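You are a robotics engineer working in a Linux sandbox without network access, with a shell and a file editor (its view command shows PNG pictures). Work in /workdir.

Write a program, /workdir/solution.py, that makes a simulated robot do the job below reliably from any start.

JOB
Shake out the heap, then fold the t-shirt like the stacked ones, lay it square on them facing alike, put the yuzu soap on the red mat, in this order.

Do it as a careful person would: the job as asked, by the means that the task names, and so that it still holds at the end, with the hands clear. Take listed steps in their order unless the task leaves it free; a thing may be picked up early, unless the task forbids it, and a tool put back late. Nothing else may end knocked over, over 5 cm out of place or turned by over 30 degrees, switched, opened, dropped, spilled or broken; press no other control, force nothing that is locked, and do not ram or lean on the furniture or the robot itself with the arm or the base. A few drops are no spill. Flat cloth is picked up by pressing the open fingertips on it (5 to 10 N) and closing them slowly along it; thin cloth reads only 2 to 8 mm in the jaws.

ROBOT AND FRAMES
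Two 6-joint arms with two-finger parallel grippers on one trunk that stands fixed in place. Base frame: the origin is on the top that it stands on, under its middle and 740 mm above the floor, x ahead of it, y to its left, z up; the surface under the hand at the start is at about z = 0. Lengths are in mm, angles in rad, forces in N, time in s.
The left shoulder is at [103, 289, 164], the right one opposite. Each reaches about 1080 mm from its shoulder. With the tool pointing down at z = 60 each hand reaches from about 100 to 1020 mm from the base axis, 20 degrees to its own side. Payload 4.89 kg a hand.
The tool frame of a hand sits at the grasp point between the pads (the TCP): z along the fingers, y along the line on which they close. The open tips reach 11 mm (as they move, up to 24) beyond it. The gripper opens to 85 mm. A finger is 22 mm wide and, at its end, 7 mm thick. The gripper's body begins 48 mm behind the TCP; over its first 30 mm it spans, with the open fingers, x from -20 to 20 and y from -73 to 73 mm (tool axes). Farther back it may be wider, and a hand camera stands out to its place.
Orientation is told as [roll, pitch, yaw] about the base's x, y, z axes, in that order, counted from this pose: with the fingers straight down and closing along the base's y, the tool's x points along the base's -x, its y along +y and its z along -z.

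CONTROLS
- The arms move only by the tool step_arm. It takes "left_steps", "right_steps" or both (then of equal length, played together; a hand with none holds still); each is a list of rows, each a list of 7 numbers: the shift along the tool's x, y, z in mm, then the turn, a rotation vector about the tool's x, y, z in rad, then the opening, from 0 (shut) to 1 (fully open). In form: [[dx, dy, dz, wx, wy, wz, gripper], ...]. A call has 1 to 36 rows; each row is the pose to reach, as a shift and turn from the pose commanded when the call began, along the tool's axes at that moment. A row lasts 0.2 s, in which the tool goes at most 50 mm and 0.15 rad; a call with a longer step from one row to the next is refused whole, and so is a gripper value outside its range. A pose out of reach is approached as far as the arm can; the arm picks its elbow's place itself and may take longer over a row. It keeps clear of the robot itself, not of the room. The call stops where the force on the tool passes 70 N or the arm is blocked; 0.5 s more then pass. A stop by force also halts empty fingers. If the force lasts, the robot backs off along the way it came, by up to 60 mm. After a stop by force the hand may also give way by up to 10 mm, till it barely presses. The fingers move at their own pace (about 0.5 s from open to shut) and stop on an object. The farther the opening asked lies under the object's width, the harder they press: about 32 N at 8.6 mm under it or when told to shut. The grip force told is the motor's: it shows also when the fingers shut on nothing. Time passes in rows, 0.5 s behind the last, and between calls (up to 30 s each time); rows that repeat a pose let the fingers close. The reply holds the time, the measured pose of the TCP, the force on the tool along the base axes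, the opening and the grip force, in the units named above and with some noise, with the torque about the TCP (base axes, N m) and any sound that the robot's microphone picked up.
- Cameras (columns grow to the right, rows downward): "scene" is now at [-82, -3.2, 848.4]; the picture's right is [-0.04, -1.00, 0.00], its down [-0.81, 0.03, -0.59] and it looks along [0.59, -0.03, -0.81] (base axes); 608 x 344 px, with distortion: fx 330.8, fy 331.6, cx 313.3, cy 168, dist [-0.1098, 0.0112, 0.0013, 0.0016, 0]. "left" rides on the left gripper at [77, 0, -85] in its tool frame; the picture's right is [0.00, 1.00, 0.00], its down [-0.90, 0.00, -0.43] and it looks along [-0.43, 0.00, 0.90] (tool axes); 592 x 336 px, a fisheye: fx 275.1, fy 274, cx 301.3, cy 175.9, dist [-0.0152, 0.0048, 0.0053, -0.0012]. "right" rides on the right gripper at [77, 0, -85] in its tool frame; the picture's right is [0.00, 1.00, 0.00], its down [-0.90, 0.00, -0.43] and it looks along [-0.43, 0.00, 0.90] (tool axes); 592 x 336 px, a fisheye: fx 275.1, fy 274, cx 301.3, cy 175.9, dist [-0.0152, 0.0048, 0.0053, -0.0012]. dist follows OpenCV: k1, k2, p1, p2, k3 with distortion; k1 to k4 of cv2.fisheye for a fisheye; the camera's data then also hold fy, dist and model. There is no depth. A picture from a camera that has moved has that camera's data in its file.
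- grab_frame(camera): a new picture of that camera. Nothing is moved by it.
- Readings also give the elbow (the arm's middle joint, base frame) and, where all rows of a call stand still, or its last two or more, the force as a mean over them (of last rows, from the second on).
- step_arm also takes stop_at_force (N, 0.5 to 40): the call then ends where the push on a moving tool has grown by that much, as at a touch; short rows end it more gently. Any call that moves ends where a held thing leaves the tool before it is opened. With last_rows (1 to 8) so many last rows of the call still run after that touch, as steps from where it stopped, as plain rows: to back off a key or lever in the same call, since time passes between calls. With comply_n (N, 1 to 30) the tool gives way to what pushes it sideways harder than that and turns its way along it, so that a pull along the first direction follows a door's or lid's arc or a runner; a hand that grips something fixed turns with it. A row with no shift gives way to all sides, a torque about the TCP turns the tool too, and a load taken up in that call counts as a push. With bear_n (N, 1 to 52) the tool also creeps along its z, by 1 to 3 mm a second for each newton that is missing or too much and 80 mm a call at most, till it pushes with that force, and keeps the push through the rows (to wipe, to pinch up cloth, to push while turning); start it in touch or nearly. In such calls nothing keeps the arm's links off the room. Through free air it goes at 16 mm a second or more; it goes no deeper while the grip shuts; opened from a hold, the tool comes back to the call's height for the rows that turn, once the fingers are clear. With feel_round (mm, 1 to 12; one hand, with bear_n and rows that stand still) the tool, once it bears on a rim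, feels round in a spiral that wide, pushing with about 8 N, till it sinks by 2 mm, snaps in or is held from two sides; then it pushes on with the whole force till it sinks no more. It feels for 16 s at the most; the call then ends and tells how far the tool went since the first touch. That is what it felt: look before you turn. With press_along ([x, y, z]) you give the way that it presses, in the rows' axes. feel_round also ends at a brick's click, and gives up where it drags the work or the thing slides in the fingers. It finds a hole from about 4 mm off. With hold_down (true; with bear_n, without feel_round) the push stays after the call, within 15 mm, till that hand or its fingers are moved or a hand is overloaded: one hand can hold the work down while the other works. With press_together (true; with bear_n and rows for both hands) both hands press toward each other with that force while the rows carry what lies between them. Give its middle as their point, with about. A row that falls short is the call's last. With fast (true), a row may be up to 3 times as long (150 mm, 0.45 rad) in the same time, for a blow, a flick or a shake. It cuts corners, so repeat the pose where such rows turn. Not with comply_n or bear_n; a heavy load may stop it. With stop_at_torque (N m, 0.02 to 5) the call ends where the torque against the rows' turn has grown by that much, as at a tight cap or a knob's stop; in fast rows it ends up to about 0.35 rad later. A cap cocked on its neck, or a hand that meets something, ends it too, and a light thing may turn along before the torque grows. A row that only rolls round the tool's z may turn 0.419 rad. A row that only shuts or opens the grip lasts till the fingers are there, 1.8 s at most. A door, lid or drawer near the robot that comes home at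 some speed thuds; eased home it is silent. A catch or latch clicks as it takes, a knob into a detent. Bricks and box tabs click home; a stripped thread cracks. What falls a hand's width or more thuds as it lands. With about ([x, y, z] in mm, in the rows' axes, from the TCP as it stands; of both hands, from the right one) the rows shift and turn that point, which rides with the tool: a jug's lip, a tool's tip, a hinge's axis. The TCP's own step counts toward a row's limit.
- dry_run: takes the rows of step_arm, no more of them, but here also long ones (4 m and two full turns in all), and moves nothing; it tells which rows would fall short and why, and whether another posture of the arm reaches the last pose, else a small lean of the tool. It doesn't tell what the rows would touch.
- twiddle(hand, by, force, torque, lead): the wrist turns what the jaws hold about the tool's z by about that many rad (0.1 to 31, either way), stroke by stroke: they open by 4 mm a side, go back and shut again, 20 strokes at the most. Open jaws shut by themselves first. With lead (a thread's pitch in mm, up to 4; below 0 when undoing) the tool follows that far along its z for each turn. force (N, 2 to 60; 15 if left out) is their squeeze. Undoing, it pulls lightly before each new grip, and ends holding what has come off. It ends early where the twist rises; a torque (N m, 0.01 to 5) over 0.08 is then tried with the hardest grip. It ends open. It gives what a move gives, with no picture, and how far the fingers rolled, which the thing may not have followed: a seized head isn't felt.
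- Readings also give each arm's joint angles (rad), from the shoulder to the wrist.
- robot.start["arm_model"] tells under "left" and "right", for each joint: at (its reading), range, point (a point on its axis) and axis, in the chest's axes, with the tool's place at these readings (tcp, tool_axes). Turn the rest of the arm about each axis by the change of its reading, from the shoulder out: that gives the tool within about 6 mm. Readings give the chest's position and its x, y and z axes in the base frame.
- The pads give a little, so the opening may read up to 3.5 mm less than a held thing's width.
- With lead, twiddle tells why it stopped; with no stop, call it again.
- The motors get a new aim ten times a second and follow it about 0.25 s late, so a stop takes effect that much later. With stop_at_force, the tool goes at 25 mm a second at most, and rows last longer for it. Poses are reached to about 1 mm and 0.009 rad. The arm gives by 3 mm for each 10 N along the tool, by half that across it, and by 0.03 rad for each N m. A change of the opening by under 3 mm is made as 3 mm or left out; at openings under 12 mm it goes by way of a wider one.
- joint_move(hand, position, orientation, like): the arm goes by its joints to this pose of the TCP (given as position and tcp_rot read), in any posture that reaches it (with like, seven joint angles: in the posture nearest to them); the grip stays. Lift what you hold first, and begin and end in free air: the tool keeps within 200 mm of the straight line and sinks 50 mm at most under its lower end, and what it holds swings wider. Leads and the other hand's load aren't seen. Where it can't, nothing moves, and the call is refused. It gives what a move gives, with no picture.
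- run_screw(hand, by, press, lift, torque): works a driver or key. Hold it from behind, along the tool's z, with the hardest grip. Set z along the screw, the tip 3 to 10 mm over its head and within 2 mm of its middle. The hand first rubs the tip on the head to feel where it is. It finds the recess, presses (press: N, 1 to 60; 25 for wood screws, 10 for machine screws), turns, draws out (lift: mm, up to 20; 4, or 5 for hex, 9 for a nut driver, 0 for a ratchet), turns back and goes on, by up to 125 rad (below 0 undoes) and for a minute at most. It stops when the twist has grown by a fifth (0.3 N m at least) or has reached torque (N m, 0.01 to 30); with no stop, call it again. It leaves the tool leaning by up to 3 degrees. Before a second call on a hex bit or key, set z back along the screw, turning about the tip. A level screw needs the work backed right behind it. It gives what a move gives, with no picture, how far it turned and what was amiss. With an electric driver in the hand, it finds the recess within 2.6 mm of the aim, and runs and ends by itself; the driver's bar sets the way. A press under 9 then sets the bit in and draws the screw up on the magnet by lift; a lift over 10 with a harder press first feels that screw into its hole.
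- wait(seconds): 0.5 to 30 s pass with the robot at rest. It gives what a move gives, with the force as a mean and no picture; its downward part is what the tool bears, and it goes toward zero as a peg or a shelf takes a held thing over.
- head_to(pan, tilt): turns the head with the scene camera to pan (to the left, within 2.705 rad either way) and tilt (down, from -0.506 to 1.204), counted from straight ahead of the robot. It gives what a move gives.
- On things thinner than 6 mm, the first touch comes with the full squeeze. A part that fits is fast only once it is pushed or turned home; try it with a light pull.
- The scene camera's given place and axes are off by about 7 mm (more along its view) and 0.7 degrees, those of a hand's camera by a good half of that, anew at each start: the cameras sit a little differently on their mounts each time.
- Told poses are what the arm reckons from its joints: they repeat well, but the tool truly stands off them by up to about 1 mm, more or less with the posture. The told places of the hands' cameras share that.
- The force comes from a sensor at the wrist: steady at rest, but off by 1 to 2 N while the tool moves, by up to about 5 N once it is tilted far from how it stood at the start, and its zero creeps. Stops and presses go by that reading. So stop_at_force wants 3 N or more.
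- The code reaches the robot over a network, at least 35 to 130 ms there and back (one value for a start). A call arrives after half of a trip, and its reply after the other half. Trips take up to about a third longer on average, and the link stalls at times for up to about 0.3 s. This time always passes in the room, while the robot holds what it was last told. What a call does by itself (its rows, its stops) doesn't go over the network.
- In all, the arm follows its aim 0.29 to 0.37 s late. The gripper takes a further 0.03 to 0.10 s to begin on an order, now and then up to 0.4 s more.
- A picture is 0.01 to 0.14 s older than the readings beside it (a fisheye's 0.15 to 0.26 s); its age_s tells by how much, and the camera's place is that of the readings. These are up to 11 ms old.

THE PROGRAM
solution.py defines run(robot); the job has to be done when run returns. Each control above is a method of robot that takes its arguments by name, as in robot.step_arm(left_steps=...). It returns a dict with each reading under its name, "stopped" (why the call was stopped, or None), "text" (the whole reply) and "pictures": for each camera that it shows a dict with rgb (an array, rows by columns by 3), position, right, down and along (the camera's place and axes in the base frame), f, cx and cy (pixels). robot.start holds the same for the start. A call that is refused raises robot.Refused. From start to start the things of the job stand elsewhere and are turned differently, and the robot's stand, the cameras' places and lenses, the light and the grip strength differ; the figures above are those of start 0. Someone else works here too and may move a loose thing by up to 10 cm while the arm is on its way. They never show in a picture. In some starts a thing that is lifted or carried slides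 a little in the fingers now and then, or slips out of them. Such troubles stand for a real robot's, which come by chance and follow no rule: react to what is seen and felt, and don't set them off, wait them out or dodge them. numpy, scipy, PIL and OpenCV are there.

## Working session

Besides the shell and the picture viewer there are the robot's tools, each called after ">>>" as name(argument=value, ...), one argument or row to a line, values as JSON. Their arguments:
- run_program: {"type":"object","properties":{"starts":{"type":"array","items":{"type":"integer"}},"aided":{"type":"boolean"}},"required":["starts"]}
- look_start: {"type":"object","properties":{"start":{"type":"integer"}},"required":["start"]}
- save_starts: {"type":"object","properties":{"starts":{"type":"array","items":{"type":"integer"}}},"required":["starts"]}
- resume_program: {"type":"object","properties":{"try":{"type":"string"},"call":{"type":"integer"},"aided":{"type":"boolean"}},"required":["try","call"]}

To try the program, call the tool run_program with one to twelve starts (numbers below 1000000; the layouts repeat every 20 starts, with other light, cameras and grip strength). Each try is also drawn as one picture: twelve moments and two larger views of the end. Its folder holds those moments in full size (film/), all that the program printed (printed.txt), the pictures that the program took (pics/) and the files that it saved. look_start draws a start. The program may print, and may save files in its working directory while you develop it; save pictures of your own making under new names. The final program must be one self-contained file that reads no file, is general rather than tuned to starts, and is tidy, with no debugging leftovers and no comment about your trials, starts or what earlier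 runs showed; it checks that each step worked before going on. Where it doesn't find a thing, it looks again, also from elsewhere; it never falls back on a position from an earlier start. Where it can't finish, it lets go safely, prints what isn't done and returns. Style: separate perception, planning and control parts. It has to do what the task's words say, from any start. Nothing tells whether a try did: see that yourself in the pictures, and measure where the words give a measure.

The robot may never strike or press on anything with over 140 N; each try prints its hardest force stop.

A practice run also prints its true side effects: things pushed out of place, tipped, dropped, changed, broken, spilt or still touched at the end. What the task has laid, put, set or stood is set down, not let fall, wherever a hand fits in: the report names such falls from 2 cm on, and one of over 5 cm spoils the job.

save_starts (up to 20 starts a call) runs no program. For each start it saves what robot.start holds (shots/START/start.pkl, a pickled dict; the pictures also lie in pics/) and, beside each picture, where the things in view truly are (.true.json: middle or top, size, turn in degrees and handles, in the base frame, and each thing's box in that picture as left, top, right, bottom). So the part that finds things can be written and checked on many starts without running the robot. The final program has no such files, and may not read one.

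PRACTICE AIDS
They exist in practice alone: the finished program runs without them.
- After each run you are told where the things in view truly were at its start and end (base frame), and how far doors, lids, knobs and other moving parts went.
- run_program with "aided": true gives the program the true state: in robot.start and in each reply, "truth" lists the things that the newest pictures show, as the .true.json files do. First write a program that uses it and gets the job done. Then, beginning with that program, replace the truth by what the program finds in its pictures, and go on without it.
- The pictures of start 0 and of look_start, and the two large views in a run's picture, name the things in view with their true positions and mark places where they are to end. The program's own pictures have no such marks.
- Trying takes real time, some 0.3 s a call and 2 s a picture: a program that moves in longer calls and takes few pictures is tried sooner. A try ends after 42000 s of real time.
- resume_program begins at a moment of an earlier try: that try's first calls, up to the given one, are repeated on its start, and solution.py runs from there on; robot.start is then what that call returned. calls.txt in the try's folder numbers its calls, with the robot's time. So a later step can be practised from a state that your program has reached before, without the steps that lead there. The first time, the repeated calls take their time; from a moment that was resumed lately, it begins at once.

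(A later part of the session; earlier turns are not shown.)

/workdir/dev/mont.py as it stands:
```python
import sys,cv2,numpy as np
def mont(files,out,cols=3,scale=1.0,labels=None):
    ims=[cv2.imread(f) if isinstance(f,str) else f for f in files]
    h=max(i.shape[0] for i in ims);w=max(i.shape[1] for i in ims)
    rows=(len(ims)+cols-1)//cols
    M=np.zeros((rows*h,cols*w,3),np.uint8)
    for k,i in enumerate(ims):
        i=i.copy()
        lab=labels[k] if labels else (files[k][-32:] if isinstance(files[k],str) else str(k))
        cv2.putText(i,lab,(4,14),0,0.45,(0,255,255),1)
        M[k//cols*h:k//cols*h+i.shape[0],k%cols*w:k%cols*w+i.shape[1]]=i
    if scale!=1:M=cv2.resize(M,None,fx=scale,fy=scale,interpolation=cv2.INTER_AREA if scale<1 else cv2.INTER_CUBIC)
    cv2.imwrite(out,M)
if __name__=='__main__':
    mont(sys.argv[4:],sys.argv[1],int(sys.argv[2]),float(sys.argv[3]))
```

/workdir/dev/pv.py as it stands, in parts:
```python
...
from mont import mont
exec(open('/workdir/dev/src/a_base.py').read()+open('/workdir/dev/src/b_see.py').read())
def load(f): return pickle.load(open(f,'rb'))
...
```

View /workdir/dev/a.png

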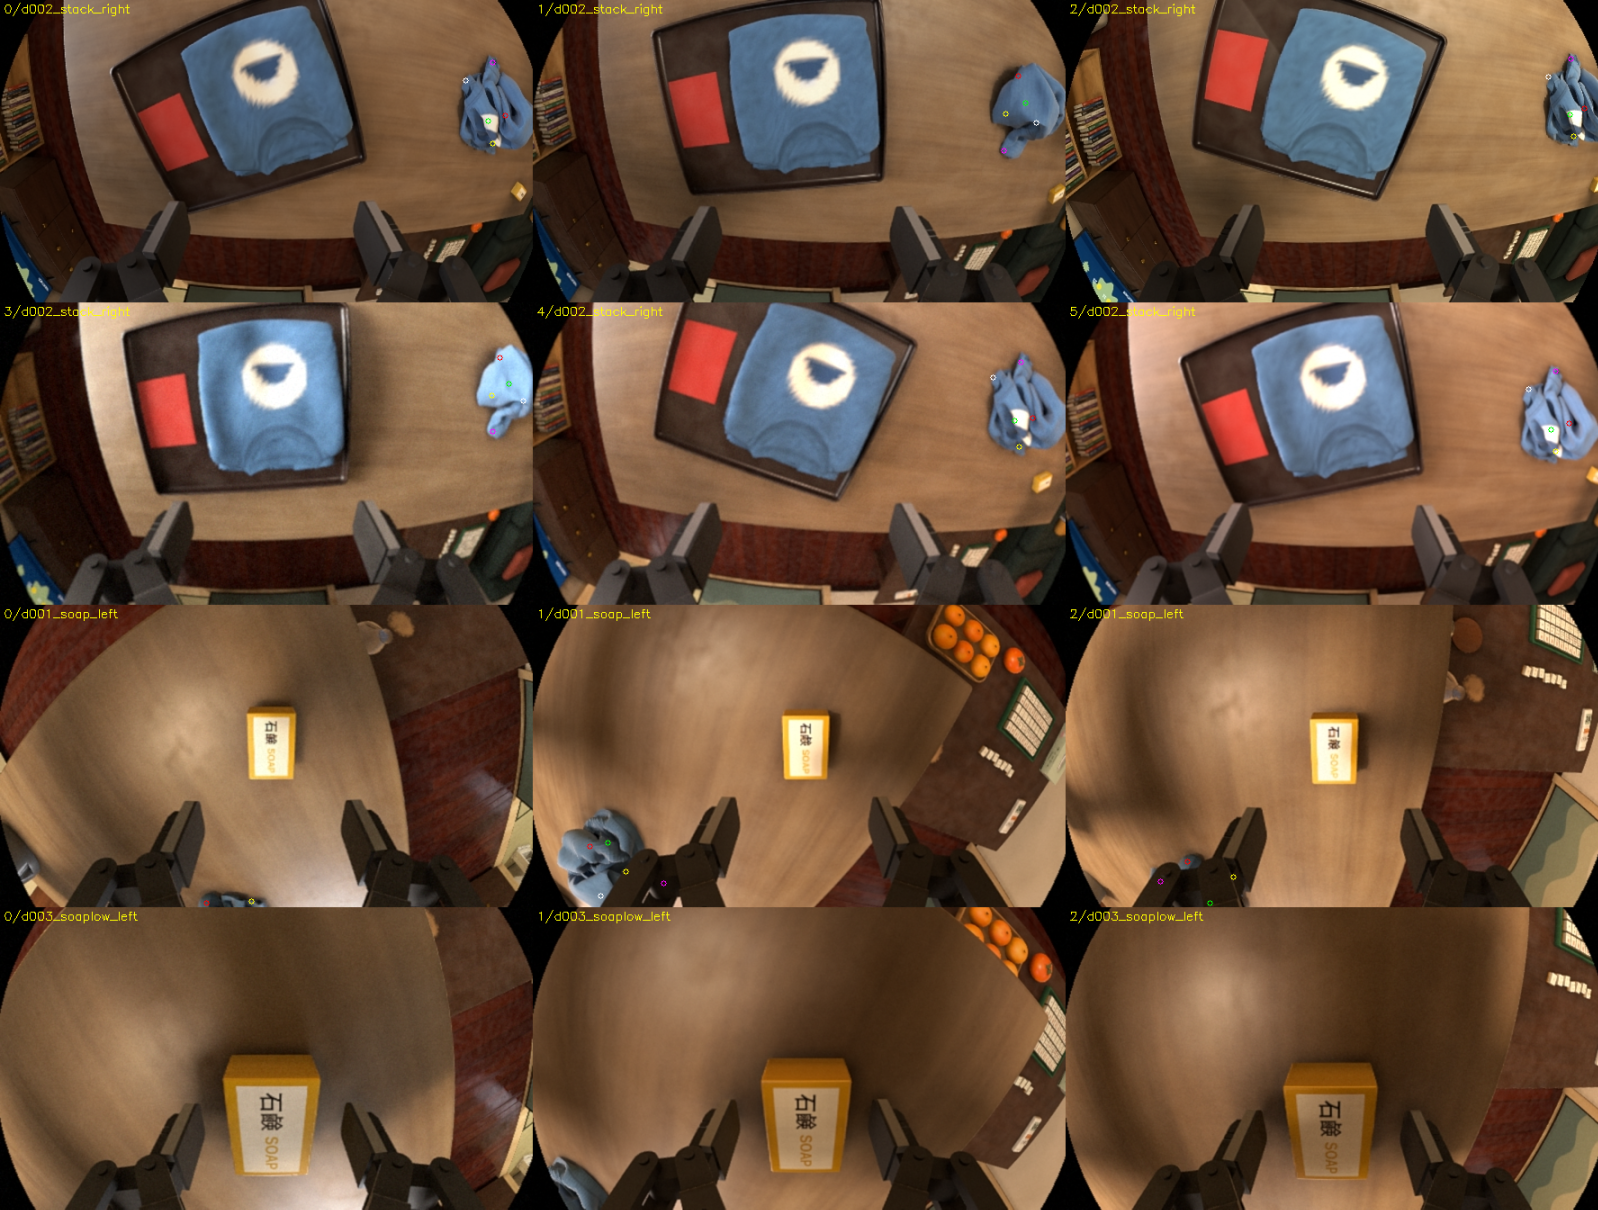

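View /workdir/dev/b.png

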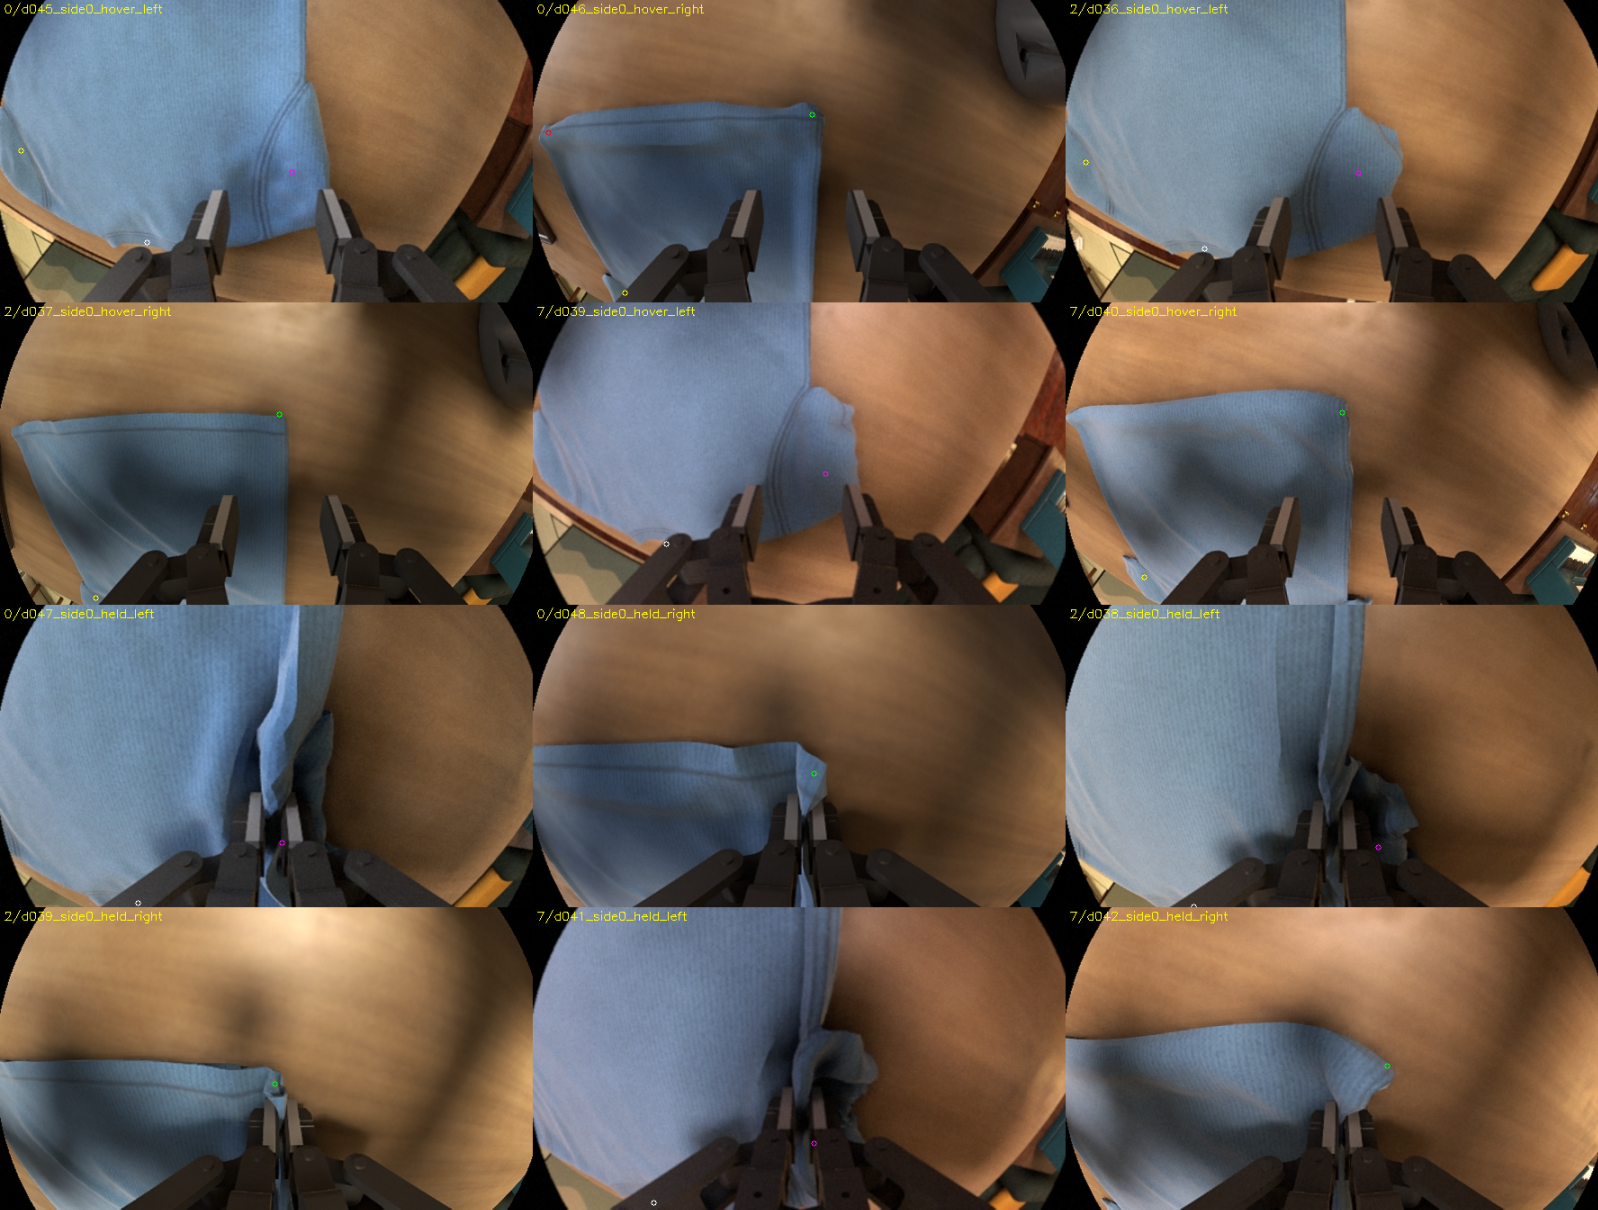

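```bash
cd /workdir/dev; python3 pv.py a.png 3 1.0 '005_start[0259]/*side1_hover_right' '005_start[0259]/*side1_survey_right' '005_start[0259]/*half_hover_left'
```

```text
(no output)
```

View /workdir/dev/a.png

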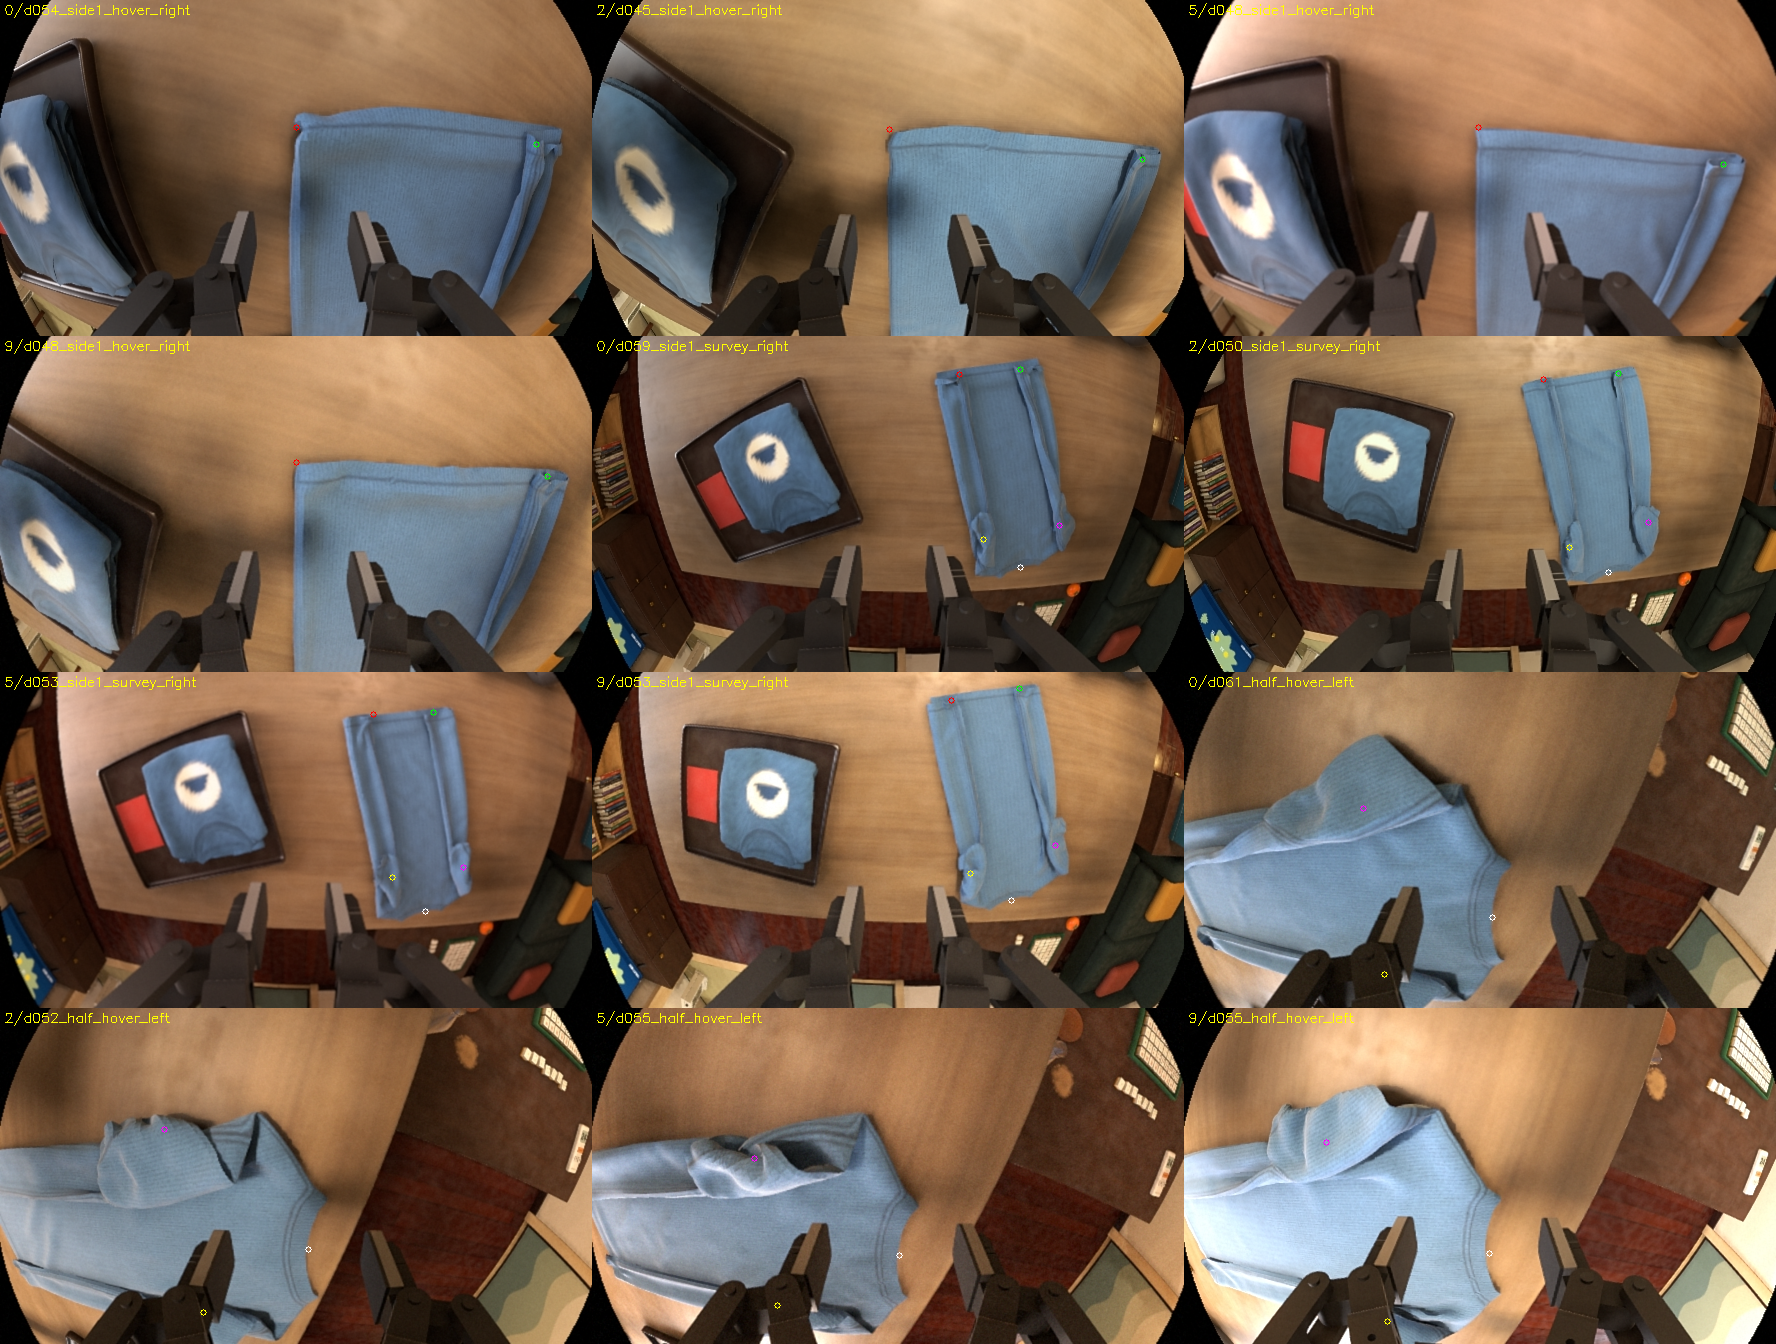

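```bash
cd /workdir/dev; mkdir -p old; cp -r src old/src005; sed -i 's#/workdir/dev/src/a_base.py#/workdir/dev/old/src005/a_base.py#; s#/workdir/dev/src/b_see.py#/workdir/dev/old/src005/b_see.py#' pv.py
grep -n "t=" ../runs/005_start1/log.txt | sed -n '8,40p' | cut -c1-200; python3 -c "
from pv import *
import glob
d=load(glob.glob('/workdir/runs/005_start1/d005*')[0]);print(d['pic'].keys());print(d['truth'].keys());print({k:v for k,v in d['pic'].items() if k!='rgb'})"
```

```text
10:  t=24.9 real=146 l:[453. 193.  31.] F[1. 2. 8.] w5.7 r:[ 400. -330.  380.] F[ 0.  0. -0.] w85.3   []
11:  t=32.0 real=326 l:[428. 430. 137.] F[1. 0. 0.] w3.1 r:[ 400. -149.  420.] F[ 0. -1. -0.] w40.0   []
13:  t=34.4 real=392 l:[428. 430. 137.] F[1. 0. 0.] w3.1 r:[432.  34. 110.] F[ 0. -1.  1.] w46.0   []
14:  t=36.1 real=439 l:[428. 430. 137.] F[1. 0. 0.] w3.1 r:[450.  46.  25.] F[ 0. -0.  0.] w46.0   []
15:  t=38.6 real=508 l:[428. 430. 137.] F[1. 0. 0.] w3.1 r:[442.  67.  26.] F[ 2. -2.  8.] w2.9   []
17:  t=45.2 real=625 l:[400. 359. 420.] F[-0.  0.  0.] w40.3 r:[ 429. -170.  186.] F[ 0.  0. -1.] w2.9   []
19:  t=47.6 real=672 l:[459. 191. 110.] F[-1.  0.  1.] w46.3 r:[ 429. -170.  186.] F[-0.  0. -1.] w2.9   []
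20:  t=49.2 real=704 l:[458. 201.  27.] F[-0.  0.  5.] w46.3 r:[ 429. -169.  186.] F[ 0.  0. -1.] w2.9   []
21:  t=51.6 real=772 l:[453. 180.  29.] F[-0.  2.  9.] w2.3 r:[ 429. -169.  186.] F[ 0.  0. -1.] w2.9   []
23:  t=54.1 real=836 l:[431. 296. 388.] F[ 0. -0.  0.] w2.3 r:[430. -76. 389.] F[-0.  0. -0.] w2.9   []
24:  t=57.7 real=916 l:[431. 363. 389.] F[-1. -3.  0.] w2.3 r:[ 430. -142.  390.] F[-0.  2.  0.] w3.1 stopped in row 2 (left hand): the force on the tool changed by as much as was asked; the c  []
26:  t=59.6 real=962 l:[430. 358. 390.] F[-0. -2. -1.] w2.3 r:[ 430. -138.  390.] F[0. 1. 0.] w3.1   []
27:  t=64.3 real=1093 l:[654. 384.  38.] F[-0. -1.  1.] w2.3 r:[ 656. -105.   38.] F[-0.  1. -0.] w3.1   []
28:  t=67.6 real=1128 l:[401. 338. 421.] F[0. 0. 0.] w31.7 r:[ 401. -130.  420.] F[ 0. -1. -0.] w31.2   []
31:  t=70.2 real=1136 l:[663. 370. 110.] F[-1.  0.  1.] w46.3 r:[ 401. -130.  420.] F[ 0. -1. -0.] w31.2   []
32:  t=71.9 real=1154 l:[645. 392.  25.] F[-1. -0.  1.] w46.3 r:[ 401. -130.  420.] F[ 0. -1. -0.] w31.2   []
33:  t=74.3 real=1215 l:[637. 372.  26.] F[0. 2. 7.] w2.9 r:[ 401. -130.  421.] F[ 0. -1. -0.] w31.2   []
34:  t=81.8 real=1419 l:[430. 428. 139.] F[2. 0. 0.] w2.3 r:[ 400. -149.  420.] F[ 0. -1. -0.] w40.0   []
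36:  t=84.2 real=1476 l:[430. 428. 139.] F[2. 0. 0.] w2.3 r:[518. -31. 110.] F[ 0. -1. -0.] w46.0   []
37:  t=85.8 real=1506 l:[430. 428. 139.] F[2. 0. 0.] w2.3 r:[514. -10.  26.] F[ 0. -0.  4.] w46.3   []
38:  t=88.2 real=1562 l:[430. 428. 139.] F[2. 0. 0.] w2.3 r:[506.  10.  28.] F[ 1. -3.  8.] w1.6   []
40:  t=94.9 real=1715 l:[399. 359. 420.] F[-0.  0.  0.] w40.8 r:[ 429. -169.  188.] F[-0. -0. -0.] w1.3   []
43:  t=99.9 real=1780 l:[400. 340. 420.] F[-1.  0.  0.] w31.7 r:[ 401. -130.  420.] F[ 0. -0.  0.] w29.9   []
45:  t=102.0 real=1785 l:[410. 265. 110.] F[-1.  1.  0.] w45.5 r:[ 401. -129.  420.] F[ 0. -0.  0.] w29.9   []
46:  t=103.6 real=1797 l:[404. 278.  26.] F[-0.  0.  1.] w46.0 r:[ 400. -130.  420.] F[ 0. -0.  0.] w29.9   []
47:  t=106.0 real=1841 l:[412. 257.  27.] F[-1.  2.  6.] w3.1 r:[ 400. -130.  420.] F[ 0. -0.  0.] w29.9   []
48:  t=113.1 real=1974 l:[429. 430. 136.] F[ 1. -0.  0.] w2.9 r:[ 400. -149.  420.] F[ 0. -1. -0.] w40.0   []
50:  t=115.3 real=2022 l:[430. 430. 137.] F[ 2. -0.  0.] w2.9 r:[444. -74. 110.] F[0. 0. 0.] w47.3   []
51:  t=116.8 real=2054 l:[430. 430. 137.] F[ 2. -0.  0.] w2.9 r:[441. -56.  25.] F[-0. -0.  0.] w47.3   []
52:  t=119.3 real=2109 l:[430. 430. 137.] F[ 1. -0.  0.] w2.9 r:[442. -33.  26.] F[-0. -3.  6.] w4.4   []
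54:  t=125.9 real=2210 l:[401. 360. 420.] F[-0.  1.  0.] w40.3 r:[ 429. -169.  188.] F[-0. -0. -1.] w3.9   []
56:  t=128.3 real=2244 l:[465. 169. 110.] F[-1.  0.  0.] w46.3 r:[ 430. -169.  188.] F[-0. -0. -1.] w3.9   []
57:  t=129.8 real=2265 l:[462. 173.  27.] F[-2.  1.  9.] w46.8 r:[ 430. -169.  188.] F[-0. -0. -1.] w3.9   []
dict_keys(['position', 'right', 'down', 'along', 'f', 'cx', 'cy', 'fy', 'dist', 'model', 'age_s', 'rgb'])
dict_keys(['blue t-shirt', 'yuzu soap', 'red mat', 'folded blue t-shirt', 'black guest tray'])
{'position': array([-88.2,   5.7, 841.7]), 'right': array([ 0.0785, -0.9969,  0.    ]), 'down': array([-0.8547, -0.0673, -0.5147]), 'along': array([ 0.5131,  0.0404, -0.8574]), 'f': 324.7, 'cx': 313.3, 'cy': 168.0, 'fy': 325.5, 'dist': array([-0.1098,  0.0112,  0.0013,  0.0016,  0.    ]), 'model': 'radial', 'age_s': 0.101}
```

```bash
cd /workdir/dev; python3 pv.py a.png 3 1.0 '005_*/*heap_scene'
```

```text
(no output)
```

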